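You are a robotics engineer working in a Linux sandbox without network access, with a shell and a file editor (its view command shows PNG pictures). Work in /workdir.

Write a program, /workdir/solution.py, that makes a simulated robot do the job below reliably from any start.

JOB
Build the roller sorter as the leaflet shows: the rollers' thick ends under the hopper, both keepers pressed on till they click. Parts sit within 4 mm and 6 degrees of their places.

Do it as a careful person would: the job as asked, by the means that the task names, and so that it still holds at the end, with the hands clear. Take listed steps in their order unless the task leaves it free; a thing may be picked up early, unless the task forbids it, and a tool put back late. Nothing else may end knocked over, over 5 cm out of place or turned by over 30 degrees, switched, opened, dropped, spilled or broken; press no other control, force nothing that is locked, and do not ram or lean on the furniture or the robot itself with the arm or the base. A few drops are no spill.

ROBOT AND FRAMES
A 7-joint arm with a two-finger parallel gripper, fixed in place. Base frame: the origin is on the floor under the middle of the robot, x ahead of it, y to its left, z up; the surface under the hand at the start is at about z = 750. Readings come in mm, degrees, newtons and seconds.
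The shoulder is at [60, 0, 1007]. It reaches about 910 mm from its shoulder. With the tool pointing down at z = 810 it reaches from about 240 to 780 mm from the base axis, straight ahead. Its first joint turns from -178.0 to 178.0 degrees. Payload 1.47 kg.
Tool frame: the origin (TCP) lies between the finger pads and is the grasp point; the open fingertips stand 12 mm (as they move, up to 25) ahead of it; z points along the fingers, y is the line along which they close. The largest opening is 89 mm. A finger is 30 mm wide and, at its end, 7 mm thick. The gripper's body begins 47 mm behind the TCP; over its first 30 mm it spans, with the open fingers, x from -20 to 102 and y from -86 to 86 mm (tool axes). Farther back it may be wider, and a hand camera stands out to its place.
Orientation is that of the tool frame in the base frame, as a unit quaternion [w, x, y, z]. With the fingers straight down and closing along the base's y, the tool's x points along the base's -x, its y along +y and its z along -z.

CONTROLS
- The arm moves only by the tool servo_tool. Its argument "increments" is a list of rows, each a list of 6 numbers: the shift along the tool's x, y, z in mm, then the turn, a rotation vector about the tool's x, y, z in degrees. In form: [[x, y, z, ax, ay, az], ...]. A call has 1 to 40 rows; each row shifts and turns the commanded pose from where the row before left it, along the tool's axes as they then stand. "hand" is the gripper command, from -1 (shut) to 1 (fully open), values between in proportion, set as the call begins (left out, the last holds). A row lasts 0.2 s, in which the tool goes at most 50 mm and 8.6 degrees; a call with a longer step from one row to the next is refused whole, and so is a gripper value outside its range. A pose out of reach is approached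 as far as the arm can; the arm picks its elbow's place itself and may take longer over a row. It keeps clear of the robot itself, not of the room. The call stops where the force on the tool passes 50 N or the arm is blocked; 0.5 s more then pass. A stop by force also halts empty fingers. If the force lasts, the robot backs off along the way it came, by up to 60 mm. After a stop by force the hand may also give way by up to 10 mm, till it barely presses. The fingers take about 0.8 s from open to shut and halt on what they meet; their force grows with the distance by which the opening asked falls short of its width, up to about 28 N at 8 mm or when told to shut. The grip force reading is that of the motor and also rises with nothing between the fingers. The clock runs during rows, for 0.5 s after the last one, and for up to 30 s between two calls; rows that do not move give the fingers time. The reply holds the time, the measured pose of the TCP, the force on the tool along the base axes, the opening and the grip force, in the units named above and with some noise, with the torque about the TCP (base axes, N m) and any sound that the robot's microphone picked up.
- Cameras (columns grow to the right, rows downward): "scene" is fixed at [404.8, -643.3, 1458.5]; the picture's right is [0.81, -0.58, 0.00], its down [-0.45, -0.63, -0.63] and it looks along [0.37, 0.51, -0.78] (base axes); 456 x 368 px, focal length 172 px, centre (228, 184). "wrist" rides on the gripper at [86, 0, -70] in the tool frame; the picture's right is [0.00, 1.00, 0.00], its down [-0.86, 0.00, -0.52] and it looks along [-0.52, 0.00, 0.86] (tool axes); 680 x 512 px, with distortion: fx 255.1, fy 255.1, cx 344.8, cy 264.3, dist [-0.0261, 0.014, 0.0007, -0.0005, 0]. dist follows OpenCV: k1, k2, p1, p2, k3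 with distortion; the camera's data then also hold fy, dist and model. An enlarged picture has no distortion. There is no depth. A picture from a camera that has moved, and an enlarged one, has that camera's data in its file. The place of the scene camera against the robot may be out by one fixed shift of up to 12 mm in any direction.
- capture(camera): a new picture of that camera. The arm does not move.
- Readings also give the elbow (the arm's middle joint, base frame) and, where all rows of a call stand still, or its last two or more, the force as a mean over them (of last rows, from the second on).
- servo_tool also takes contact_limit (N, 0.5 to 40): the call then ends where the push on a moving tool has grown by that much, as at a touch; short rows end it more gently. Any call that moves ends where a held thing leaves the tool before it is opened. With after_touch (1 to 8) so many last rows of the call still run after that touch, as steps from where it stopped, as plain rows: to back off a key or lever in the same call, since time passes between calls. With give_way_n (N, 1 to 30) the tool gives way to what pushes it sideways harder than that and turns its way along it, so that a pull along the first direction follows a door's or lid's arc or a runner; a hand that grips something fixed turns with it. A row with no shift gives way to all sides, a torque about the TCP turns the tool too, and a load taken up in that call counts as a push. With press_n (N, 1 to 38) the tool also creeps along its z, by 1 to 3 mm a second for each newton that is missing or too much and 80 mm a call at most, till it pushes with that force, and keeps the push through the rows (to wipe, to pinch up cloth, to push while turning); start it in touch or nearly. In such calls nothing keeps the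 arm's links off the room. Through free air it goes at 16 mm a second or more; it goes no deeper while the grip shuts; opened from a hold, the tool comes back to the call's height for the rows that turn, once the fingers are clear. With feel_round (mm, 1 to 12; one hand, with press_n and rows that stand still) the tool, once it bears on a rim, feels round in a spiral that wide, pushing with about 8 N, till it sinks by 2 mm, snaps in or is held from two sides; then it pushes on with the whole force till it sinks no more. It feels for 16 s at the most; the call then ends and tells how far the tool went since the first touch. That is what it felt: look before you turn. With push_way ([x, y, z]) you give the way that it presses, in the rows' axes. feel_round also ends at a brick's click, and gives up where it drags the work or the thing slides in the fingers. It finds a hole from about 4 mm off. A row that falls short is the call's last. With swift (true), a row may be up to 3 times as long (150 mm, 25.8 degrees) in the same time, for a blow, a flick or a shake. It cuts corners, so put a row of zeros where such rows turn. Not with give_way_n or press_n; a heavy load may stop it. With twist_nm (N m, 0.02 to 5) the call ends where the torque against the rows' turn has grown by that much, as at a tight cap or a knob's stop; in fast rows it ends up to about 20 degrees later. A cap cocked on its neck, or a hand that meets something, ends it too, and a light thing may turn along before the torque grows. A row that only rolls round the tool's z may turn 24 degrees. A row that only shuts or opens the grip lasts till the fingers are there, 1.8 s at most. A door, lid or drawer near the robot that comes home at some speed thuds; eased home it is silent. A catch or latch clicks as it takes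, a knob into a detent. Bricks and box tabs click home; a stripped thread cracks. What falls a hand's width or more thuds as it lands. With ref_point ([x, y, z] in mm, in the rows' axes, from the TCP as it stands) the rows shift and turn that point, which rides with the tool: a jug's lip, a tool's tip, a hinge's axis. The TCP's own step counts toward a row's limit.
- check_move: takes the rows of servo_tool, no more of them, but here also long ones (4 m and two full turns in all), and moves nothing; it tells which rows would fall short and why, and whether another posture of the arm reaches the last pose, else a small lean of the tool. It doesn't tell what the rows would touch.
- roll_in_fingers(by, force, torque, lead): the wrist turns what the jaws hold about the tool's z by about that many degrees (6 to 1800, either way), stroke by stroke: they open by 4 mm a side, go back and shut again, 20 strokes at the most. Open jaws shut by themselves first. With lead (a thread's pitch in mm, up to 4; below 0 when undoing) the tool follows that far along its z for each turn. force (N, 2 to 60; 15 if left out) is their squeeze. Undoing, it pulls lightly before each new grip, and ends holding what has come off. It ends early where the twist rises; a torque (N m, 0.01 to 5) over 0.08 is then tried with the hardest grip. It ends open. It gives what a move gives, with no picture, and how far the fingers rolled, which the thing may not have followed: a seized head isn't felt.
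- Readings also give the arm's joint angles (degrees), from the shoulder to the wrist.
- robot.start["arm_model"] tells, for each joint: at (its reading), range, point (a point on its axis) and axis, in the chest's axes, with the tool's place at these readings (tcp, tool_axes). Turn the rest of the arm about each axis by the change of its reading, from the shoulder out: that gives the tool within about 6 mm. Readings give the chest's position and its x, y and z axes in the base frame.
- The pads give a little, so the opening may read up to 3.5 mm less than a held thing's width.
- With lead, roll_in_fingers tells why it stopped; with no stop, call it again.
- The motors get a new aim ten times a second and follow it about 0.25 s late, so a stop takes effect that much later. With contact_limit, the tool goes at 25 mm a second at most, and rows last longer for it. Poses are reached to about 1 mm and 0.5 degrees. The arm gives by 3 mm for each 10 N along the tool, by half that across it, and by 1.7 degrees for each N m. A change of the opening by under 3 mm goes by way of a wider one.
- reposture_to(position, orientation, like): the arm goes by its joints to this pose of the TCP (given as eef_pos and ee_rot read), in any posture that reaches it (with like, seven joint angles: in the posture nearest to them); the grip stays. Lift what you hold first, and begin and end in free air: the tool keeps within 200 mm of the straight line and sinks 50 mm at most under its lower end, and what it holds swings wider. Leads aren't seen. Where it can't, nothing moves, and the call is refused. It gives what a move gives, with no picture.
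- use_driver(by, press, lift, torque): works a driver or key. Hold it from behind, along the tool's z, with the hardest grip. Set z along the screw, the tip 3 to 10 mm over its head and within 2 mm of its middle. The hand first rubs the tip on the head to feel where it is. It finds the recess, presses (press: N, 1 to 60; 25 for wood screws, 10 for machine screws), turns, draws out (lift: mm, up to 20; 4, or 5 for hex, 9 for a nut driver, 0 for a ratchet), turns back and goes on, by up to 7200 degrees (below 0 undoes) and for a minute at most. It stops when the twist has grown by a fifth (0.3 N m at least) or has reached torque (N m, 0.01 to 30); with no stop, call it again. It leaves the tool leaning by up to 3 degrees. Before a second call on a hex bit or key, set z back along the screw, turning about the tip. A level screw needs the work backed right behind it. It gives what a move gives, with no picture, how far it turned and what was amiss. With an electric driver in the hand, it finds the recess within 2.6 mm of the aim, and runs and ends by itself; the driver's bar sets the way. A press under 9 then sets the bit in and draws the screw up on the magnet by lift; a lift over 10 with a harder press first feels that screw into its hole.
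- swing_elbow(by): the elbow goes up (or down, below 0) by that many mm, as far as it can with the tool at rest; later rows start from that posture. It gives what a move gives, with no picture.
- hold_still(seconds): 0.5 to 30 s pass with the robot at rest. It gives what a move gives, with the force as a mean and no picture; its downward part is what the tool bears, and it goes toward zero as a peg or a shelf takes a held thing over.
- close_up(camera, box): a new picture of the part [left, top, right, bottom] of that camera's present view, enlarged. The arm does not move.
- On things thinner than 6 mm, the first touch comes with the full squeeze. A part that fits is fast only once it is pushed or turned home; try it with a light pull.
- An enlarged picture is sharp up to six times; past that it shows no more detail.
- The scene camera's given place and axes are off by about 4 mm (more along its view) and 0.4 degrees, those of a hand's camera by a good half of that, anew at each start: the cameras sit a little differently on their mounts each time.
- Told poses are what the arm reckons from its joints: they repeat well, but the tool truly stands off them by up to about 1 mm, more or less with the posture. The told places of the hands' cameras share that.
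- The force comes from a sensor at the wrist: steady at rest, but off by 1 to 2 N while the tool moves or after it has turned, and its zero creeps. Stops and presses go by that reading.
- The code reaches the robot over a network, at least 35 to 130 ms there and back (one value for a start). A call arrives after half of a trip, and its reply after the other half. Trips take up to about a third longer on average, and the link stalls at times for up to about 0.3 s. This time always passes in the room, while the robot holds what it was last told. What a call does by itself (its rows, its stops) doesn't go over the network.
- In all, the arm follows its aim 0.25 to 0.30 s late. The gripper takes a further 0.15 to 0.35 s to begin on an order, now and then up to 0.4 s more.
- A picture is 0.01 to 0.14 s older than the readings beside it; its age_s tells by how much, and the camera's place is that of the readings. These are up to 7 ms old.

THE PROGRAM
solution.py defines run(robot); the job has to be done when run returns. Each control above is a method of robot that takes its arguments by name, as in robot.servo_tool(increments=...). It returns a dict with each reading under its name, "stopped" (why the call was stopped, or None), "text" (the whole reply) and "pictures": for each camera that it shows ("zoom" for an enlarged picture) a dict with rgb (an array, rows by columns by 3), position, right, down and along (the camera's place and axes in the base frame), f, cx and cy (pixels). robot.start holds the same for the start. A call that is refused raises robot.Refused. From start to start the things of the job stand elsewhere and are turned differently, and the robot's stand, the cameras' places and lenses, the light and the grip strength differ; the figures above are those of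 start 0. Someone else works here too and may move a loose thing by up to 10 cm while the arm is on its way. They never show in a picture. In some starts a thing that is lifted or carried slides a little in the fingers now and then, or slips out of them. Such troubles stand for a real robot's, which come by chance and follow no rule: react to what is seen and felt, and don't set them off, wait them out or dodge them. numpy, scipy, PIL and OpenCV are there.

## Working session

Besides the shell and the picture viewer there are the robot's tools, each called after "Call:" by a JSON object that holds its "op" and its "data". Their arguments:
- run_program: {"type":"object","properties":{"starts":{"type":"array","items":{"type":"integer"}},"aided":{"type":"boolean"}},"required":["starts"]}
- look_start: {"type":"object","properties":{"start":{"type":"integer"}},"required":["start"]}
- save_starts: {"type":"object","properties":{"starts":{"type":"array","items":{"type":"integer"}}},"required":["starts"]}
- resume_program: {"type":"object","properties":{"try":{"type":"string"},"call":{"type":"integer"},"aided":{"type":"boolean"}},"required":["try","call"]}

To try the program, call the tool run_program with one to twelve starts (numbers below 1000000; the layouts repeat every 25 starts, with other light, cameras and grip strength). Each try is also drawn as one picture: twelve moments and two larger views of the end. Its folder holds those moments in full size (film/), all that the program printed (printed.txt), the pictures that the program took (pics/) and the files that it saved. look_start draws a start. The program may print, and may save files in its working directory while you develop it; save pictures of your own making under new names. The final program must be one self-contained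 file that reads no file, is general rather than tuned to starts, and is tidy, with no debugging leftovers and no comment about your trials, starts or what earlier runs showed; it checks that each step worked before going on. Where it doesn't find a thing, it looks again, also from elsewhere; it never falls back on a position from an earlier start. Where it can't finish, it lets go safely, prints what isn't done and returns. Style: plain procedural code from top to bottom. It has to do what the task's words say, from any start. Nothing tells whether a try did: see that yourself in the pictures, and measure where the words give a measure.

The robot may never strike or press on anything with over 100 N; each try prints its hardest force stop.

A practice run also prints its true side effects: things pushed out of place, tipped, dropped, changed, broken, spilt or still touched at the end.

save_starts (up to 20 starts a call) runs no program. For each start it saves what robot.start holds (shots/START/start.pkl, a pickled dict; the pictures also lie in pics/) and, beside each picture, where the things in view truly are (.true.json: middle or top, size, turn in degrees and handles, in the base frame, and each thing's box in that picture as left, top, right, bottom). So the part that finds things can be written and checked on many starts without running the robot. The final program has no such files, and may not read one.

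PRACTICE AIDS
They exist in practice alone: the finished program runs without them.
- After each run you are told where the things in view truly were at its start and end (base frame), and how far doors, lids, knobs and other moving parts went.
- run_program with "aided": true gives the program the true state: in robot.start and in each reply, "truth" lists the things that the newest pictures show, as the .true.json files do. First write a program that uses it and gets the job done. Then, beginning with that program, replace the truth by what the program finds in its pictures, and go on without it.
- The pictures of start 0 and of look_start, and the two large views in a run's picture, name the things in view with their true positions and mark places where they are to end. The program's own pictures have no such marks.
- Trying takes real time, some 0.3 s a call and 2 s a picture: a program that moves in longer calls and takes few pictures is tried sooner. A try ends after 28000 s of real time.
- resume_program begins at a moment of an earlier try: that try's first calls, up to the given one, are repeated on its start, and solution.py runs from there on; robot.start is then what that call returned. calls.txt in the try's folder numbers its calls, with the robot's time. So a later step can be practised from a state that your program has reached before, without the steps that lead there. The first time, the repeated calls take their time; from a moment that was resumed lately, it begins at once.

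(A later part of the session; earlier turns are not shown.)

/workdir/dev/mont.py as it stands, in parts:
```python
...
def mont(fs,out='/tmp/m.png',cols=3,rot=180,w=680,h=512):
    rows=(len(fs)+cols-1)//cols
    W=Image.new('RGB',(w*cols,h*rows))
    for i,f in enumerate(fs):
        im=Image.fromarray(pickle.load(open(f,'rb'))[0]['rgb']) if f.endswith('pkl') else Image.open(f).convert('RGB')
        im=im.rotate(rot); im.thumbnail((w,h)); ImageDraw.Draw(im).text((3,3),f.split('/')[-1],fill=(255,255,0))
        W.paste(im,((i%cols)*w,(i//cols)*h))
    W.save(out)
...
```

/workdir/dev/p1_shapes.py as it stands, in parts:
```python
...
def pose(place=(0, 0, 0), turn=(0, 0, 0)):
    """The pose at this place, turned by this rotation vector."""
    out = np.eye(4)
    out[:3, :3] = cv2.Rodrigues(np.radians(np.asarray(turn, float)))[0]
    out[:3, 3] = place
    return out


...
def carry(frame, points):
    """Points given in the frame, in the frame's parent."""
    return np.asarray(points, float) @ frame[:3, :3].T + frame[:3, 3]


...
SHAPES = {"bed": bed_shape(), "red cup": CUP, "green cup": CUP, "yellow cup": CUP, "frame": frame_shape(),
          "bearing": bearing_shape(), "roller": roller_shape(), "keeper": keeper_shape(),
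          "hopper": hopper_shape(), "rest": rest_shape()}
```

View /tmp/m.png

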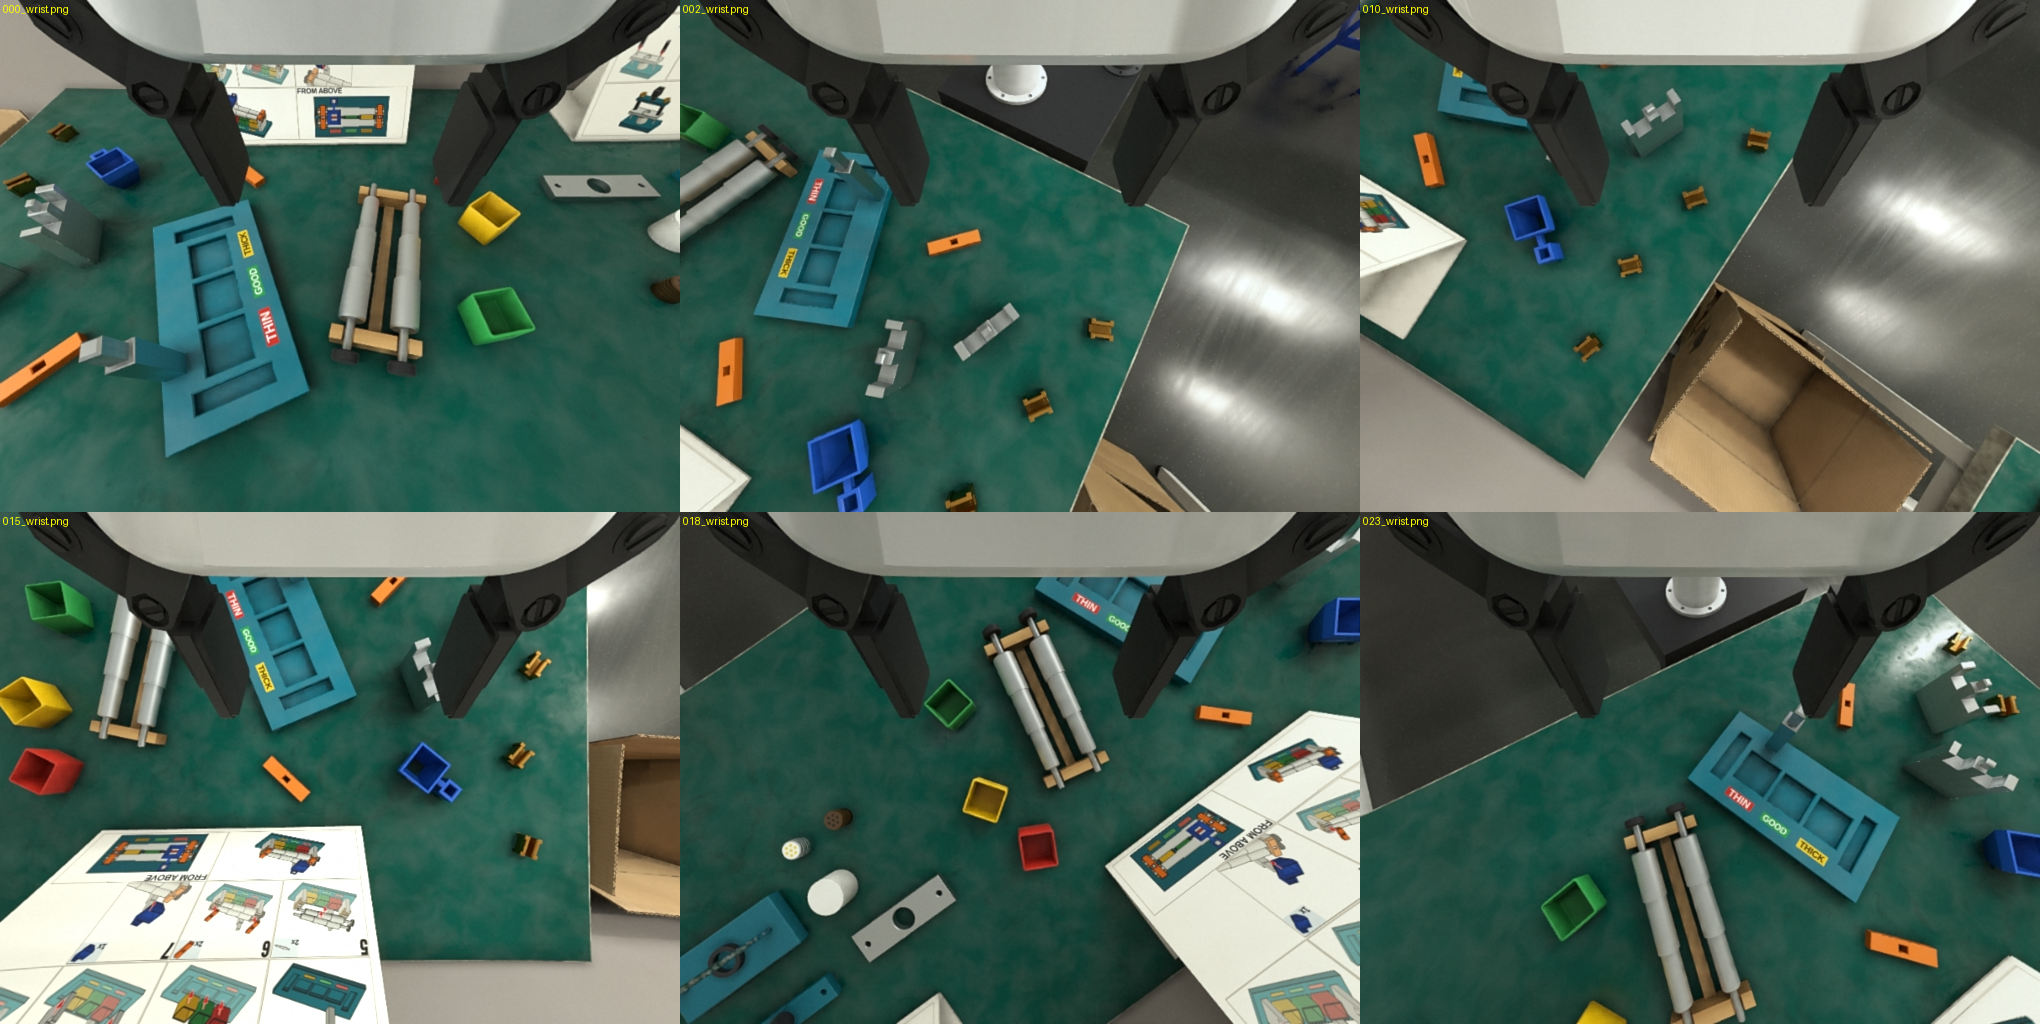

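Call:
{"op": "run_program", "data": {"starts": [100,129,155,181,207,233,259,285,311,337], "aided": true}}

```text
start 100: the program ran to its end; ended at 14 s after 25 calls; force stops 0; side effects: none; picture: runs/006_start100/film.png
truly, at the start (base frame, mm): sorter bed middle [499.0, -9.0, 817.0], turned 132.0 degrees; red catch cup middle [719.0, -376.0, 771.0], turned -24.0 degrees; green catch cup middle [702.0, -56.0, 771.0], turned 63.0 degrees; yellow catch cup middle [419.0, -383.0, 771.0], turned -156.0 degrees; end frame middle [582.0, 230.0, 796.0], turned -69.0 degrees; bronze bearing middle [661.0, 217.0, 760.0], turned -97.0 degrees; bronze bearing middle [666.0, 285.0, 760.0], turned -47.0 degrees; end frame middle [480.0, 249.0, 796.0], turned -86.0 degrees; bronze bearing middle [343.0, 179.0, 760.0], turned 96.0 degrees; bronze bearing middle [563.0, 335.0, 760.0], turned -38.0 degrees; stepped roller middle [599.0, -232.0, 773.0], turned 94.0 degrees; stepped roller middle [604.0, -293.0, 773.0], turned 94.0 degrees; blue hopper middle [829.0, 271.0, 772.0], turned -51.0 degrees; orange keeper middle [363.0, 343.0, 756.0], turned -128.0 degrees; orange keeper middle [510.0, 436.0, 756.0], turned 156.0 degrees; roller rest middle [608.0, -261.0, 763.0], turned 4.0 degrees
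truly, at the end (base frame, mm): sorter bed middle [499.0, -9.0, 817.0], turned 132.0 degrees; red catch cup middle [719.0, -376.0, 771.0], turned -24.0 degrees; green catch cup middle [702.0, -56.0, 771.0], turned 63.0 degrees; yellow catch cup middle [419.0, -383.0, 771.0], turned -156.0 degrees; end frame middle [582.0, 230.0, 796.0], turned -69.0 degrees; bronze bearing middle [661.0, 217.0, 760.0], turned -97.0 degrees; bronze bearing middle [666.0, 285.0, 760.0], turned -47.0 degrees; end frame middle [480.0, 249.0, 796.0], turned -86.0 degrees; bronze bearing middle [343.0, 179.0, 760.0], turned 96.0 degrees; bronze bearing middle [563.0, 335.0, 760.0], turned -38.0 degrees; stepped roller middle [599.0, -232.0, 773.0], turned 94.0 degrees; stepped roller middle [604.0, -293.0, 773.0], turned 94.0 degrees; blue hopper middle [829.0, 271.0, 772.0], turned -51.0 degrees; orange keeper middle [363.0, 343.0, 756.0], turned -128.0 degrees; orange keeper middle [510.0, 436.0, 756.0], turned 156.0 degrees; roller rest middle [608.0, -261.0, 763.0], turned 4.0 degrees
[ 30. -23.   0. 129.  -0.  59.   0.] [ 3.010e+01 -2.310e+01 -1.000e-01  1.288e+02 -3.000e-01  5.960e+01
  2.000e-01] True
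[ 33.  10.  -0. 102.   0.  37.  -0.] [ 31.4   9.9   1.9 101.5  -0.9  38.1   0.8] True
[  0.   6.  -0. 107.   0.  36.  -0.] [  0.5   5.8  -0.6 106.8   0.6  36.4  -0.7] True
[-36.  10.  -0. 102.   0.  37.  -0.] [-33.8   9.7  -2.2 101.9   0.5  37.6  -0.3] True
[-30. -23.   0. 129.   0.  59.  -0.] [-2.970e+01 -2.320e+01 -3.000e-01  1.288e+02 -1.000e-01  5.950e+01
 -2.000e-01] True
[('leaflet', [893.0, -23.0, 883.0], [420.0, 193.0, 265.0], -91.0), ('roller rest', [608.0, -261.0, 763.0], [240.0, 104.0, 26.0], 4.0)]

start 129: the program ran to its end; ended at 14 s after 25 calls; force stops 0; side effects: none; picture: runs/006_start129/film.png
truly, at the start (base frame, mm): sorter bed middle [608.0, -54.0, 817.0], turned -2.0 degrees; red catch cup middle [719.0, -389.0, 771.0], turned -128.0 degrees; green catch cup middle [446.0, -295.0, 771.0], turned 166.0 degrees; yellow catch cup middle [453.0, -474.0, 771.0], turned 5.0 degrees; end frame middle [607.0, 227.0, 796.0], turned -109.0 degrees; bronze bearing middle [514.0, 362.0, 760.0], turned -83.0 degrees; bronze bearing middle [748.0, 179.0, 760.0], turned -118.0 degrees; end frame middle [576.0, 148.0, 796.0], turned -99.0 degrees; bronze bearing middle [438.0, 200.0, 760.0], turned 29.0 degrees; bronze bearing middle [542.0, 71.0, 760.0], turned -171.0 degrees; stepped roller middle [680.0, -201.0, 773.0], turned 92.0 degrees; stepped roller middle [683.0, -263.0, 773.0], turned 92.0 degrees; blue hopper middle [705.0, 332.0, 772.0], turned -161.0 degrees; orange keeper middle [397.0, 56.0, 756.0], turned 130.0 degrees; orange keeper middle [363.0, 259.0, 756.0], turned 151.0 degrees; roller rest middle [688.0, -231.0, 763.0], turned 2.0 degrees
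truly, at the end (base frame, mm): sorter bed middle [608.0, -54.0, 817.0], turned -2.0 degrees; red catch cup middle [719.0, -389.0, 771.0], turned -128.0 degrees; green catch cup middle [446.0, -295.0, 771.0], turned 166.0 degrees; yellow catch cup middle [453.0, -474.0, 771.0], turned 5.0 degrees; end frame middle [607.0, 227.0, 796.0], turned -109.0 degrees; bronze bearing middle [514.0, 362.0, 760.0], turned -83.0 degrees; bronze bearing middle [748.0, 179.0, 760.0], turned -118.0 degrees; end frame middle [576.0, 148.0, 796.0], turned -99.0 degrees; bronze bearing middle [438.0, 200.0, 760.0], turned 29.0 degrees; bronze bearing middle [542.0, 71.0, 760.0], turned -171.0 degrees; stepped roller middle [680.0, -201.0, 773.0], turned 92.0 degrees; stepped roller middle [683.0, -263.0, 773.0], turned 92.0 degrees; blue hopper middle [705.0, 332.0, 772.0], turned -161.0 degrees; orange keeper middle [397.0, 56.0, 756.0], turned 130.0 degrees; orange keeper middle [363.0, 259.0, 756.0], turned 151.0 degrees; roller rest middle [688.0, -231.0, 763.0], turned 2.0 degrees
[ 30. -23.   0. 129.   0.  59.  -0.] [ 2.860e+01 -2.340e+01  1.400e+00  1.291e+02  4.000e-01  5.920e+01
 -1.000e-01] True
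[ 33.  10.  -0. 102.   0.  37.  -0.] [ 29.6   9.8   3.7 101.8  -1.1  37.6   0.5] True
[  0.   6.  -0. 107.   0.  36.  -0.] [  2.    5.8  -2.  106.8   0.5  36.5  -0.3] True
[-36.  10.  -0. 102.   0.  37.  -0.] [-34.    9.6  -1.9 101.9   0.3  37.7  -0.3] True
[-30. -23.   0. 129.   0.  59.  -0.] [-3.02e+01 -2.32e+01  2.00e-01  1.29e+02  1.00e-01  5.92e+01 -1.00e-01] True
[('leaflet', [902.0, 80.0, 883.0], [420.0, 193.0, 265.0], -88.0), ('roller rest', [688.0, -231.0, 763.0], [240.0, 104.0, 26.0], 2.0)]

start 155: the program ran to its end; ended at 13 s after 25 calls; force stops 0; side effects: none; picture: runs/006_start155/film.png
truly, at the start (base frame, mm): sorter bed middle [463.0, 25.0, 817.0], turned 66.0 degrees; red catch cup middle [782.0, -305.0, 771.0], turned 78.0 degrees; green catch cup middle [664.0, -398.0, 771.0], turned 14.0 degrees; yellow catch cup middle [488.0, -371.0, 771.0], turned -11.0 degrees; end frame middle [657.0, 268.0, 796.0], turned -63.0 degrees; bronze bearing middle [795.0, 351.0, 760.0], turned -16.0 degrees; bronze bearing middle [422.0, 257.0, 760.0], turned 60.0 degrees; end frame middle [550.0, 240.0, 796.0], turned -107.0 degrees; bronze bearing middle [403.0, 350.0, 760.0], turned 33.0 degrees; bronze bearing middle [707.0, 80.0, 760.0], turned -70.0 degrees; stepped roller middle [533.0, -206.0, 773.0], turned 99.0 degrees; stepped roller middle [543.0, -267.0, 773.0], turned 99.0 degrees; blue hopper middle [637.0, 380.0, 772.0], turned 132.0 degrees; orange keeper middle [739.0, 192.0, 756.0], turned 169.0 degrees; orange keeper middle [694.0, -78.0, 756.0], turned 29.0 degrees
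truly, at the end (base frame, mm): sorter bed middle [463.0, 25.0, 817.0], turned 66.0 degrees; red catch cup middle [782.0, -305.0, 771.0], turned 78.0 degrees; green catch cup middle [664.0, -398.0, 771.0], turned 14.0 degrees; yellow catch cup middle [488.0, -371.0, 771.0], turned -11.0 degrees; end frame middle [657.0, 268.0, 796.0], turned -63.0 degrees; bronze bearing middle [795.0, 351.0, 760.0], turned -16.0 degrees; bronze bearing middle [422.0, 257.0, 760.0], turned 60.0 degrees; end frame middle [550.0, 240.0, 796.0], turned -107.0 degrees; bronze bearing middle [403.0, 350.0, 760.0], turned 33.0 degrees; bronze bearing middle [707.0, 80.0, 760.0], turned -70.0 degrees; stepped roller middle [533.0, -206.0, 773.0], turned 99.0 degrees; stepped roller middle [543.0, -267.0, 773.0], turned 99.0 degrees; blue hopper middle [637.0, 380.0, 772.0], turned 132.0 degrees; orange keeper middle [739.0, 192.0, 756.0], turned 169.0 degrees; orange keeper middle [694.0, -78.0, 756.0], turned 29.0 degrees; roller rest middle [544.0, -235.0, 763.0], turned 9.0 degrees
[ 30. -23.  -0. 129.   0.  59.  -0.] [ 27.9 -23.4   1.8 129.1   0.9  59.4  -0.8] True
[ 33.  10.  -0. 102.   0.  37.  -0.] [ 29.    9.7   4.5 102.   -1.6  37.5   1.2] True
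[  0.   6.  -0. 107.   0.  36.  -0.] [  0.8   5.9  -0.7 106.8   0.   36.4   0. ] True
[-36.  10.  -0. 102.   0.  37.  -0.] [-35.1   9.7  -1.2 101.9   0.9  37.6  -0.8] True
[-30. -23.  -0. 129.   0.  59.  -0.] [-3.090e+01 -2.340e+01  9.000e-01  1.291e+02  1.000e-01  5.940e+01
  1.000e-01] True
[('leaflet', [920.0, 74.0, 883.0], [420.0, 193.0, 265.0], -90.0), ('roller rest', [544.0, -235.0, 763.0], [240.0, 104.0, 26.0], 9.0)]

start 181: the program ran to its end; ended at 13 s after 25 calls; force stops 0; side effects: none; picture: runs/006_start181/film.png
truly, at the start (base frame, mm): sorter bed middle [611.0, 29.0, 817.0], turned 83.0 degrees; red catch cup middle [585.0, -436.0, 771.0], turned 160.0 degrees; green catch cup middle [386.0, -402.0, 771.0], turned 156.0 degrees; yellow catch cup middle [456.0, -145.0, 771.0], turned -161.0 degrees; end frame middle [499.0, 237.0, 796.0], turned -84.0 degrees; bronze bearing middle [667.0, 457.0, 760.0], turned -180.0 degrees; bronze bearing middle [352.0, 240.0, 760.0], turned -5.0 degrees; end frame middle [511.0, 318.0, 796.0], turned -100.0 degrees; bronze bearing middle [459.0, 424.0, 760.0], turned -32.0 degrees; bronze bearing middle [787.0, 142.0, 760.0], turned -174.0 degrees; stepped roller middle [657.0, -248.0, 773.0], turned 120.0 degrees; stepped roller middle [688.0, -301.0, 773.0], turned 120.0 degrees; blue hopper middle [681.0, 302.0, 772.0], turned -42.0 degrees; orange keeper middle [786.0, 434.0, 756.0], turned -176.0 degrees; orange keeper middle [400.0, 223.0, 756.0], turned 1.0 degrees
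truly, at the end (base frame, mm): sorter bed middle [611.0, 29.0, 817.0], turned 83.0 degrees; red catch cup middle [585.0, -436.0, 771.0], turned 160.0 degrees; green catch cup middle [386.0, -402.0, 771.0], turned 156.0 degrees; yellow catch cup middle [456.0, -145.0, 771.0], turned -161.0 degrees; end frame middle [499.0, 237.0, 796.0], turned -84.0 degrees; bronze bearing middle [667.0, 457.0, 760.0], turned -180.0 degrees; bronze bearing middle [352.0, 240.0, 760.0], turned -5.0 degrees; end frame middle [511.0, 318.0, 796.0], turned -100.0 degrees; bronze bearing middle [459.0, 424.0, 760.0], turned -32.0 degrees; bronze bearing middle [787.0, 142.0, 760.0], turned -174.0 degrees; stepped roller middle [657.0, -248.0, 773.0], turned 120.0 degrees; stepped roller middle [688.0, -301.0, 773.0], turned 120.0 degrees; blue hopper middle [681.0, 302.0, 772.0], turned -42.0 degrees; orange keeper middle [786.0, 434.0, 756.0], turned -176.0 degrees; orange keeper middle [400.0, 223.0, 756.0], turned 1.0 degrees; roller rest middle [678.0, -271.0, 763.0], turned 30.0 degrees
[ 30. -23.  -0. 129.  -0.  59.   0.] [ 2.960e+01 -2.340e+01  4.000e-01  1.292e+02  1.000e-01  5.920e+01
  1.000e-01] True
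[ 33.  10.   0. 102.  -0.  37.  -0.] [ 30.6   9.9   2.6 101.5  -0.6  37.9   0.6] True
[ -0.   6.   0. 107.  -0.  36.   0.] [ 2.400e+00  5.900e+00 -2.300e+00  1.067e+02  5.000e-01  3.660e+01
 -1.000e-01] True
[-36.  10.   0. 102.  -0.  37.   0.] [-35.3   9.5  -0.8 102.2   1.   37.4  -0.9] True
[-30. -23.  -0. 129.  -0.  59.   0.] [-31.  -23.9   1.2 129.6   0.3  58.8   0.2] True
[('leaflet', [934.0, 20.0, 883.0], [420.0, 193.0, 265.0], -90.0), ('roller rest', [678.0, -271.0, 763.0], [240.0, 104.0, 26.0], 30.0)]

start 207: the program ran to its end; ended at 14 s after 25 calls; force stops 0; side effects: none; picture: runs/006_start207/film.png
truly, at the start (base frame, mm): sorter bed middle [489.0, 88.0, 817.0], turned -153.0 degrees; red catch cup middle [768.0, -383.0, 771.0], turned -3.0 degrees; green catch cup middle [433.0, -330.0, 771.0], turned 90.0 degrees; yellow catch cup middle [579.0, -386.0, 771.0], turned -159.0 degrees; end frame middle [688.0, 303.0, 796.0], turned -100.0 degrees; bronze bearing middle [664.0, 487.0, 760.0], turned 126.0 degrees; bronze bearing middle [453.0, 257.0, 760.0], turned 179.0 degrees; end frame middle [566.0, 287.0, 796.0], turned -56.0 degrees; bronze bearing middle [567.0, 411.0, 760.0], turned 73.0 degrees; bronze bearing middle [690.0, 175.0, 760.0], turned 170.0 degrees; stepped roller middle [660.0, -133.0, 773.0], turned 110.0 degrees; stepped roller middle [681.0, -191.0, 773.0], turned 110.0 degrees; blue hopper middle [379.0, 369.0, 772.0], turned 118.0 degrees; orange keeper middle [820.0, 160.0, 756.0], turned -146.0 degrees; orange keeper middle [842.0, 329.0, 756.0], turned -30.0 degrees
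truly, at the end (base frame, mm): sorter bed middle [489.0, 88.0, 817.0], turned -153.0 degrees; red catch cup middle [768.0, -383.0, 771.0], turned -3.0 degrees; green catch cup middle [433.0, -330.0, 771.0], turned 90.0 degrees; yellow catch cup middle [579.0, -386.0, 771.0], turned -159.0 degrees; end frame middle [688.0, 303.0, 796.0], turned -100.0 degrees; bronze bearing middle [664.0, 487.0, 760.0], turned 126.0 degrees; bronze bearing middle [453.0, 257.0, 760.0], turned 179.0 degrees; end frame middle [566.0, 287.0, 796.0], turned -56.0 degrees; bronze bearing middle [567.0, 411.0, 760.0], turned 73.0 degrees; bronze bearing middle [690.0, 175.0, 760.0], turned 170.0 degrees; stepped roller middle [660.0, -133.0, 773.0], turned 110.0 degrees; stepped roller middle [681.0, -191.0, 773.0], turned 110.0 degrees; blue hopper middle [379.0, 369.0, 772.0], turned 118.0 degrees; orange keeper middle [820.0, 160.0, 756.0], turned -146.0 degrees; orange keeper middle [842.0, 329.0, 756.0], turned -30.0 degrees; roller rest middle [676.0, -159.0, 763.0], turned 20.0 degrees
[ 30. -23.   0. 129.   0.  59.  -0.] [ 29.4 -23.5   0.6 129.2   0.   59.2   0. ] True
[ 33.  10.  -0. 102.   0.  37.  -0.] [ 30.3   9.7   2.9 102.2  -0.6  37.1   0.2] True
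[  0.   6.  -0. 107.   0.  36.  -0.] [ 8.00e-01  5.80e+00 -7.00e-01  1.07e+02  2.00e-01  3.61e+01 -1.00e-01] True
[-36.  10.  -0. 102.  -0.  37.   0.] [-35.4   9.6  -0.4 102.1  -0.2  37.4   0.3] True
[-30. -23.  -0. 129.  -0.  59.   0.] [-31.5 -23.2   1.4 128.8   0.5  59.5  -0.5] True
[('roller rest', [676.0, -159.0, 763.0], [240.0, 104.0, 26.0], 20.0), ('burnt lamp', [565.0, -530.0, 763.0], [30.0, 30.0, 26.0], -90.0)]

start 233: the program ran to its end; ended at 15 s after 25 calls; force stops 0; side effects: none; picture: runs/006_start233/film.png
truly, at the start (base frame, mm): sorter bed middle [525.0, -90.0, 817.0], turned -14.0 degrees; red catch cup middle [742.0, -430.0, 771.0], turned 85.0 degrees; green catch cup middle [399.0, -298.0, 771.0], turned 58.0 degrees; yellow catch cup middle [509.0, -472.0, 771.0], turned 2.0 degrees; end frame middle [619.0, 152.0, 796.0], turned -104.0 degrees; bronze bearing middle [584.0, 90.0, 760.0], turned -167.0 degrees; bronze bearing middle [491.0, 218.0, 760.0], turned 147.0 degrees; end frame middle [612.0, 218.0, 796.0], turned -80.0 degrees; bronze bearing middle [714.0, 284.0, 760.0], turned 47.0 degrees; bronze bearing middle [483.0, 347.0, 760.0], turned -162.0 degrees; stepped roller middle [672.0, -244.0, 773.0], turned 96.0 degrees; stepped roller middle [679.0, -306.0, 773.0], turned 96.0 degrees; blue hopper middle [720.0, 417.0, 772.0], turned 109.0 degrees; orange keeper middle [742.0, 96.0, 756.0], turned 5.0 degrees; orange keeper middle [817.0, 280.0, 756.0], turned -74.0 degrees; roller rest middle [682.0, -274.0, 763.0], turned 6.0 degrees
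truly, at the end (base frame, mm): sorter bed middle [525.0, -90.0, 817.0], turned -14.0 degrees; red catch cup middle [742.0, -430.0, 771.0], turned 85.0 degrees; green catch cup middle [399.0, -298.0, 771.0], turned 58.0 degrees; yellow catch cup middle [509.0, -472.0, 771.0], turned 2.0 degrees; end frame middle [619.0, 152.0, 796.0], turned -104.0 degrees; bronze bearing middle [584.0, 90.0, 760.0], turned -167.0 degrees; bronze bearing middle [491.0, 218.0, 760.0], turned 147.0 degrees; end frame middle [612.0, 218.0, 796.0], turned -80.0 degrees; bronze bearing middle [714.0, 284.0, 760.0], turned 47.0 degrees; bronze bearing middle [483.0, 347.0, 760.0], turned -162.0 degrees; stepped roller middle [672.0, -244.0, 773.0], turned 96.0 degrees; stepped roller middle [679.0, -306.0, 773.0], turned 96.0 degrees; blue hopper middle [720.0, 417.0, 772.0], turned 109.0 degrees; orange keeper middle [742.0, 96.0, 756.0], turned 5.0 degrees; orange keeper middle [817.0, 280.0, 756.0], turned -74.0 degrees; roller rest middle [682.0, -274.0, 763.0], turned 6.0 degrees
[ 30. -23.   0. 129.   0.  59.   0.] [ 27.9 -23.2   1.8 128.9   0.8  59.5  -0.7] True
[ 33.  10.  -0. 102.   0.  37.  -0.] [ 28.8   9.9   4.5 101.6  -1.2  37.8   0.7] True
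[  0.   6.  -0. 107.   0.  36.  -0.] [ 3.000e-01  6.000e+00 -2.000e-01  1.066e+02 -1.000e-01  3.660e+01
  0.000e+00] True
[-36.  10.  -0. 102.   0.  37.  -0.] [-3.430e+01  9.600e+00 -1.700e+00  1.021e+02  4.000e-01  3.740e+01
  1.000e-01] True
[-30. -23.   0. 129.   0.  59.  -0.] [-30.3 -23.4   0.2 129.1   0.   59.3  -0.2] True
[('leaflet', [921.0, 22.0, 883.0], [420.0, 193.0, 265.0], -90.0), ('roller rest', [682.0, -274.0, 763.0], [240.0, 104.0, 26.0], 6.0)]

start 259: the program ran to its end; ended at 13 s after 25 calls; force stops 0; side effects: none; picture: runs/006_start259/film.png
truly, at the start (base frame, mm): sorter bed middle [598.0, -77.0, 817.0], turned -1.0 degrees; red catch cup middle [715.0, -502.0, 771.0], turned 38.0 degrees; green catch cup middle [601.0, -534.0, 771.0], turned 93.0 degrees; yellow catch cup middle [429.0, -550.0, 771.0], turned -79.0 degrees; end frame middle [504.0, 32.0, 796.0], turned -97.0 degrees; bronze bearing middle [509.0, 213.0, 760.0], turned 31.0 degrees; bronze bearing middle [469.0, 270.0, 760.0], turned -161.0 degrees; end frame middle [580.0, 120.0, 796.0], turned -94.0 degrees; bronze bearing middle [643.0, 339.0, 760.0], turned 25.0 degrees; bronze bearing middle [703.0, 186.0, 760.0], turned 136.0 degrees; stepped roller middle [558.0, -335.0, 773.0], turned 100.0 degrees; stepped roller middle [569.0, -396.0, 773.0], turned 100.0 degrees; blue hopper middle [737.0, 320.0, 772.0], turned -49.0 degrees; orange keeper middle [663.0, 62.0, 756.0], turned -106.0 degrees; orange keeper middle [549.0, 323.0, 756.0], turned 5.0 degrees; roller rest middle [570.0, -363.0, 763.0], turned 10.0 degrees
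truly, at the end (base frame, mm): sorter bed middle [598.0, -77.0, 817.0], turned -1.0 degrees; red catch cup middle [715.0, -502.0, 771.0], turned 38.0 degrees; green catch cup middle [601.0, -534.0, 771.0], turned 93.0 degrees; yellow catch cup middle [429.0, -550.0, 771.0], turned -79.0 degrees; end frame middle [504.0, 32.0, 796.0], turned -97.0 degrees; bronze bearing middle [509.0, 213.0, 760.0], turned 31.0 degrees; bronze bearing middle [469.0, 270.0, 760.0], turned -161.0 degrees; end frame middle [580.0, 120.0, 796.0], turned -94.0 degrees; bronze bearing middle [643.0, 339.0, 760.0], turned 25.0 degrees; bronze bearing middle [703.0, 186.0, 760.0], turned 136.0 degrees; stepped roller middle [558.0, -335.0, 773.0], turned 100.0 degrees; stepped roller middle [569.0, -396.0, 773.0], turned 100.0 degrees; blue hopper middle [737.0, 320.0, 772.0], turned -49.0 degrees; orange keeper middle [663.0, 62.0, 756.0], turned -106.0 degrees; orange keeper middle [549.0, 323.0, 756.0], turned 5.0 degrees; roller rest middle [570.0, -363.0, 763.0], turned 10.0 degrees
[ 30. -23.  -0. 129.  -0.  59.   0.] [ 29.3 -23.3   0.8 129.    0.2  59.4  -0.3] True
[ 33.  10.  -0. 102.  -0.  37.   0.] [ 30.1   9.8   3.1 101.9  -0.8  37.6   0.7] True
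[  0.   6.  -0. 107.  -0.  36.   0.] [  2.3   5.8  -2.5 106.9   0.8  36.3  -0.5] True
[-36.  10.  -0. 102.  -0.  37.   0.] [-35.1   9.6  -1.3 102.    1.   37.4  -0.8] True
[-30. -23.  -0. 129.  -0.  59.   0.] [-3.100e+01 -2.370e+01  9.000e-01  1.294e+02  2.000e-01  5.890e+01
 -1.000e-01] True
[('leaflet', [900.0, -60.0, 883.0], [420.0, 193.0, 265.0], -91.0), ('roller rest', [570.0, -363.0, 763.0], [240.0, 104.0, 26.0], 10.0)]

start 285: the program ran to its end; ended at 12 s after 24 calls; force stops 0; side effects: none; picture: runs/006_start285/film.png
truly, at the start (base frame, mm): sorter bed middle [395.0, 10.0, 817.0], turned -85.0 degrees; red catch cup middle [821.0, -324.0, 771.0], turned 34.0 degrees; green catch cup middle [628.0, -92.0, 771.0], turned -10.0 degrees; yellow catch cup middle [654.0, -430.0, 771.0], turned -106.0 degrees; end frame middle [469.0, 215.0, 796.0], turned -66.0 degrees; bronze bearing middle [650.0, 141.0, 760.0], turned 120.0 degrees; bronze bearing middle [590.0, -3.0, 760.0], turned 10.0 degrees; end frame middle [647.0, 316.0, 796.0], turned -125.0 degrees; bronze bearing middle [790.0, 349.0, 760.0], turned 49.0 degrees; bronze bearing middle [421.0, 322.0, 760.0], turned -15.0 degrees; stepped roller middle [562.0, -247.0, 773.0], turned 84.0 degrees; stepped roller middle [555.0, -309.0, 773.0], turned 84.0 degrees; blue hopper middle [747.0, 189.0, 772.0], turned -176.0 degrees; orange keeper middle [542.0, 346.0, 756.0], turned -67.0 degrees; orange keeper middle [718.0, 77.0, 756.0], turned 91.0 degrees; roller rest middle [565.0, -278.0, 763.0], turned -6.0 degrees
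truly, at the end (base frame, mm): sorter bed middle [395.0, 10.0, 817.0], turned -85.0 degrees; red catch cup middle [821.0, -324.0, 771.0], turned 34.0 degrees; green catch cup middle [628.0, -92.0, 771.0], turned -10.0 degrees; yellow catch cup middle [654.0, -430.0, 771.0], turned -106.0 degrees; end frame middle [469.0, 215.0, 796.0], turned -66.0 degrees; bronze bearing middle [650.0, 141.0, 760.0], turned 120.0 degrees; bronze bearing middle [590.0, -3.0, 760.0], turned 10.0 degrees; end frame middle [647.0, 316.0, 796.0], turned -125.0 degrees; bronze bearing middle [790.0, 349.0, 760.0], turned 49.0 degrees; bronze bearing middle [421.0, 322.0, 760.0], turned -15.0 degrees; stepped roller middle [562.0, -247.0, 773.0], turned 84.0 degrees; stepped roller middle [555.0, -309.0, 773.0], turned 84.0 degrees; blue hopper middle [747.0, 189.0, 772.0], turned -176.0 degrees; orange keeper middle [542.0, 346.0, 756.0], turned -67.0 degrees; orange keeper middle [718.0, 77.0, 756.0], turned 91.0 degrees; roller rest middle [565.0, -278.0, 763.0], turned -6.0 degrees
[ 30. -23.   0. 129.   0.  59.  -0.] [ 28.5 -23.4   1.3 129.1   0.7  59.3  -0.6] True
[ 33.  10.  -0. 102.   0.  37.  -0.] [ 29.4  10.    3.9 101.3  -1.3  38.3   0.9] True
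[ -0.   6.  -0. 107.   0.  36.  -0.] [ 1.50e+00  5.70e+00 -1.70e+00  1.07e+02  1.00e-01  3.62e+01  0.00e+00] True
[-36.  10.  -0. 102.   0.  37.  -0.] [-35.    9.6  -1.2 102.1   0.3  37.3  -0.3] True
[-30. -23.   0. 129.   0.  59.  -0.] [-31.  -23.6   0.8 129.4   0.4  58.9  -0.4] True
[('sorter bed', [395.0, 10.0, 817.0], [290.0, 144.0, 134.0], -85.0), ('leaflet', [928.0, 37.0, 883.0], [420.0, 193.0, 265.0], -90.0), ('roller rest', [565.0, -278.0, 763.0], [240.0, 104.0, 26.0], -6.0)]

start 311: the program ran to its end; ended at 11 s after 24 calls; force stops 0; side effects: none; picture: runs/006_start311/film.png
truly, at the start (base frame, mm): sorter bed middle [709.0, 108.0, 817.0], turned -108.0 degrees; red catch cup middle [407.0, -361.0, 771.0], turned -7.0 degrees; green catch cup middle [296.0, -155.0, 771.0], turned -55.0 degrees; yellow catch cup middle [556.0, -358.0, 771.0], turned 28.0 degrees; end frame middle [526.0, 268.0, 796.0], turned -95.0 degrees; bronze bearing middle [364.0, 474.0, 760.0], turned -81.0 degrees; bronze bearing middle [329.0, 288.0, 760.0], turned -137.0 degrees; end frame middle [542.0, 382.0, 796.0], turned -84.0 degrees; bronze bearing middle [555.0, 504.0, 760.0], turned -48.0 degrees; bronze bearing middle [484.0, 68.0, 760.0], turned -30.0 degrees; stepped roller middle [633.0, -163.0, 773.0], turned 99.0 degrees; stepped roller middle [643.0, -224.0, 773.0], turned 99.0 degrees; blue hopper middle [752.0, 349.0, 772.0], turned 59.0 degrees; orange keeper middle [502.0, 201.0, 756.0], turned 117.0 degrees; orange keeper middle [679.0, 459.0, 756.0], turned -180.0 degrees
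truly, at the end (base frame, mm): sorter bed middle [709.0, 108.0, 817.0], turned -108.0 degrees; red catch cup middle [407.0, -361.0, 771.0], turned -7.0 degrees; green catch cup middle [296.0, -155.0, 771.0], turned -55.0 degrees; yellow catch cup middle [556.0, -358.0, 771.0], turned 28.0 degrees; end frame middle [526.0, 268.0, 796.0], turned -95.0 degrees; bronze bearing middle [364.0, 474.0, 760.0], turned -81.0 degrees; bronze bearing middle [329.0, 288.0, 760.0], turned -137.0 degrees; end frame middle [542.0, 382.0, 796.0], turned -84.0 degrees; bronze bearing middle [484.0, 68.0, 760.0], turned -30.0 degrees; stepped roller middle [633.0, -163.0, 773.0], turned 99.0 degrees; stepped roller middle [643.0, -224.0, 773.0], turned 99.0 degrees; blue hopper middle [752.0, 349.0, 772.0], turned 59.0 degrees; orange keeper middle [502.0, 201.0, 756.0], turned 117.0 degrees; orange keeper middle [679.0, 459.0, 756.0], turned -180.0 degrees; roller rest middle [644.0, -192.0, 763.0], turned 9.0 degrees; burnt lamp middle [515.0, -530.0, 763.0], turned -90.0 degrees
[ 30. -23.  -0. 129.  -0.  59.  -0.] [ 28.  -23.5   1.7 129.2   0.8  59.2  -0.8] True
[ 33.  10.  -0. 102.   0.  37.  -0.] [ 29.    9.8   4.4 101.7  -1.3  37.7   0.7] True
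[  0.   6.  -0. 107.   0.  36.  -0.] [  0.2   5.9  -0.4 106.6   0.7  36.7  -0.8] True
[-36.  10.  -0. 102.   0.  37.  -0.] [-35.4   9.6  -0.8 102.1   0.8  37.1  -0.5] True
[-30. -23.  -0. 129.  -0.  59.  -0.] [-31.2 -23.6   1.1 129.3   0.4  59.1  -0.2] True
[('green catch cup', [296.0, -155.0, 771.0], [54.0, 52.0, 42.0], -55.0), ('leaflet', [934.0, 70.0, 883.0], [420.0, 193.0, 265.0], -90.0), ('burnt lamp', [515.0, -530.0, 763.0], [30.0, 30.0, 26.0], -90.0), ('roller rest', [644.0, -192.0, 763.0], [240.0, 104.0, 26.0], 9.0)]

start 337: the program ran to its end; ended at 11 s after 25 calls; force stops 0; side effects: none; picture: runs/006_start337/film.png
truly, at the start (base frame, mm): sorter bed middle [563.0, 4.0, 817.0], turned 1.0 degrees; red catch cup middle [487.0, -363.0, 771.0], turned 119.0 degrees; green catch cup middle [455.0, -148.0, 771.0], turned 87.0 degrees; yellow catch cup middle [643.0, -350.0, 771.0], turned -16.0 degrees; end frame middle [534.0, 272.0, 796.0], turned -110.0 degrees; bronze bearing middle [419.0, 338.0, 760.0], turned 118.0 degrees; bronze bearing middle [622.0, 126.0, 760.0], turned 124.0 degrees; end frame middle [502.0, 328.0, 796.0], turned -97.0 degrees; bronze bearing middle [536.0, 191.0, 760.0], turned 71.0 degrees; bronze bearing middle [577.0, 455.0, 760.0], turned 2.0 degrees; stepped roller middle [674.0, -139.0, 773.0], turned 80.0 degrees; stepped roller middle [663.0, -200.0, 773.0], turned 80.0 degrees; blue hopper middle [746.0, 337.0, 772.0], turned -29.0 degrees; orange keeper middle [627.0, 331.0, 756.0], turned 151.0 degrees; orange keeper middle [734.0, 171.0, 756.0], turned 85.0 degrees; roller rest middle [675.0, -170.0, 763.0], turned -10.0 degrees
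truly, at the end (base frame, mm): sorter bed middle [563.0, 4.0, 817.0], turned 1.0 degrees; red catch cup middle [487.0, -363.0, 771.0], turned 119.0 degrees; green catch cup middle [455.0, -148.0, 771.0], turned 87.0 degrees; yellow catch cup middle [643.0, -350.0, 771.0], turned -16.0 degrees; end frame middle [534.0, 272.0, 796.0], turned -110.0 degrees; bronze bearing middle [419.0, 338.0, 760.0], turned 118.0 degrees; bronze bearing middle [622.0, 126.0, 760.0], turned 124.0 degrees; end frame middle [502.0, 328.0, 796.0], turned -97.0 degrees; bronze bearing middle [536.0, 191.0, 760.0], turned 71.0 degrees; bronze bearing middle [577.0, 455.0, 760.0], turned 2.0 degrees; stepped roller middle [674.0, -139.0, 773.0], turned 80.0 degrees; stepped roller middle [663.0, -200.0, 773.0], turned 80.0 degrees; blue hopper middle [746.0, 337.0, 772.0], turned -29.0 degrees; orange keeper middle [627.0, 331.0, 756.0], turned 151.0 degrees; orange keeper middle [734.0, 171.0, 756.0], turned 85.0 degrees; roller rest middle [675.0, -170.0, 763.0], turned -10.0 degrees
[ 30. -23.   0. 129.   0.  59.  -0.] [ 29.1 -23.3   0.8 128.9   0.2  59.5  -0.3] True
[ 33.  10.  -0. 102.   0.  37.  -0.] [ 30.2   9.7   3.1 101.8  -1.1  37.7   0.7] True
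[ -0.   6.  -0. 107.  -0.  36.   0.] [  0.8   5.8  -0.9 106.8   0.5  36.5  -0.4] True
[-36.  10.  -0. 102.  -0.  37.   0.] [-34.9   9.8  -1.4 101.7   1.2  37.6  -0.9] True
[-30. -23.  -0. 129.  -0.  59.   0.] [-30.7 -23.4   0.7 129.2   0.2  59.1   0. ] True
[('leaflet', [916.0, 139.0, 883.0], [420.0, 193.0, 265.0], -89.0), ('roller rest', [675.0, -170.0, 763.0], [240.0, 104.0, 26.0], -10.0), ('burnt lamp', [515.0, -530.0, 763.0], [30.0, 30.0, 26.0], -90.0)]
```

```bash
cd /workdir; cat > /tmp/col.py <<'EOF'
import sys,glob,pickle,numpy as np,cv2
sys.path.insert(0,'/workdir'); import solution as s
K={'sorter bed':'bed','end frame':'frame','bronze bearing':'bearing','stepped roller':'roller','orange keeper':'keeper','blue hopper':'hopper','red catch cup':'red cup','green catch cup':'green cup','yellow catch cup':'yellow cup','roller rest':'rest'}
out={}
for f in sorted(glob.glob('runs/00[56]*/survey.pkl')):
    d=pickle.load(open(f,'rb'))
    for v in d['views']:
        for t,p in v['zooms']:
            k=K[t['name']]; sh=s.SHAPES[k]; T=s.pose(t['centre'],s.Z*(t['yaw']-(90 if k=='roller' else 0)))@s.pose(-sh['middle'])
            P=sh['skin'][(sh['normals'][:,2]>.9)]
            if 'cup' in k or k=='hopper': P=P[(np.abs(P[:,:2]).max(1)>24.5)]*[.97,.97,1]
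            if k=='frame': P=P[(abs(P[:,0])<7)&(P[:,2]>70)]
            if k=='bearing': P=P[(P[:,2]>15)]
            def look(P):
                X=(s.carry(T,P)-p['position'])@np.c_[p['right'],p['down'],p['along']]; u=(X[:,:2]/X[:,2:]*p['f']+[p['cx'],p['cy']]).astype(int)
                u=u[(u>0).all(1)&(u<p['rgb'].shape[1::-1]).all(1)]
                return cv2.cvtColor(np.median(p['rgb'][u[:,1],u[:,0]],0).astype(np.uint8)[None,None],cv2.COLOR_RGB2HSV)[0,0]*np.array([2,1,1])
            out.setdefault(k,[]).append(look(P))
            if k in('keeper','bearing'):
                c=cv2.cvtColor(cv2.GaussianBlur(p['rgb'],(0,0),2),cv2.COLOR_RGB2HSV).reshape(-1,3)*np.array([2,1,1]); c=c[(c[:,0]>80)&(c[:,0]<200)]
                out.setdefault('table5',[]).append(np.percentile(c,3,axis=0)); out.setdefault('table50',[]).append(np.percentile(c,50,axis=0));out.setdefault('table95',[]).append(np.percentile(c,97,axis=0))
for k,v in out.items():
    v=np.array(v,float); v[:,0]=np.where(v[:,0]>300,v[:,0]-360,v[:,0]); print(k,len(v),[np.percentile(v[:,i],[0,10,50,90,100]).round().astype(int).tolist() for i in range(3)])
EOF
python3 /tmp/col.py; python3 - <<'EOF'
import sys,glob; sys.path.insert(0,'/workdir/dev'); from mont import mont
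mont([sorted(glob.glob(d+'/pics/*wrist.png'))[4] for d in sorted(glob.glob('/workdir/runs/006*'))],'/tmp/m.png',cols=4,w=480,h=362)
EOF
```

```text
frame 26 [[38, 42, 68, 180, 192], [6, 11, 16, 26, 31], [158, 160, 177, 204, 210]]
bearing 52 [[32, 32, 36, 42, 102], [119, 151, 178, 189, 196], [78, 96, 134, 175, 215]]
table5 78 [[90, 141, 156, 168, 170], [5, 19, 106, 118, 132], [39, 46, 65, 85, 104]]
table50 78 [[154, 158, 163, 170, 172], [118, 132, 145, 161, 164], [60, 79, 93, 117, 129]]
table95 78 [[158, 162, 166, 180, 194], [161, 176, 200, 216, 239], [82, 93, 108, 140, 254]]
keeper 26 [[26, 26, 28, 32, 36], [131, 146, 185, 202, 210], [183, 232, 250, 255, 255]]
hopper 13 [[180, 205, 220, 222, 222], [119, 159, 185, 202, 216], [71, 102, 192, 214, 228]]
yellow cup 13 [[36, 36, 46, 48, 50], [155, 167, 195, 211, 222], [91, 107, 194, 241, 243]]
roller 26 [[38, 41, 60, 177, 188], [7, 11, 22, 36, 48], [101, 136, 160, 194, 213]]
red cup 13 [[2, 4, 4, 6, 26], [93, 169, 187, 202, 207], [52, 140, 181, 209, 253]]
bed 12 [[182, 184, 187, 192, 192], [152, 154, 160, 174, 175], [105, 120, 130, 160, 173]]
green cup 12 [[130, 130, 139, 150, 158], [138, 143, 157, 169, 177], [72, 73, 91, 148, 221]]
```

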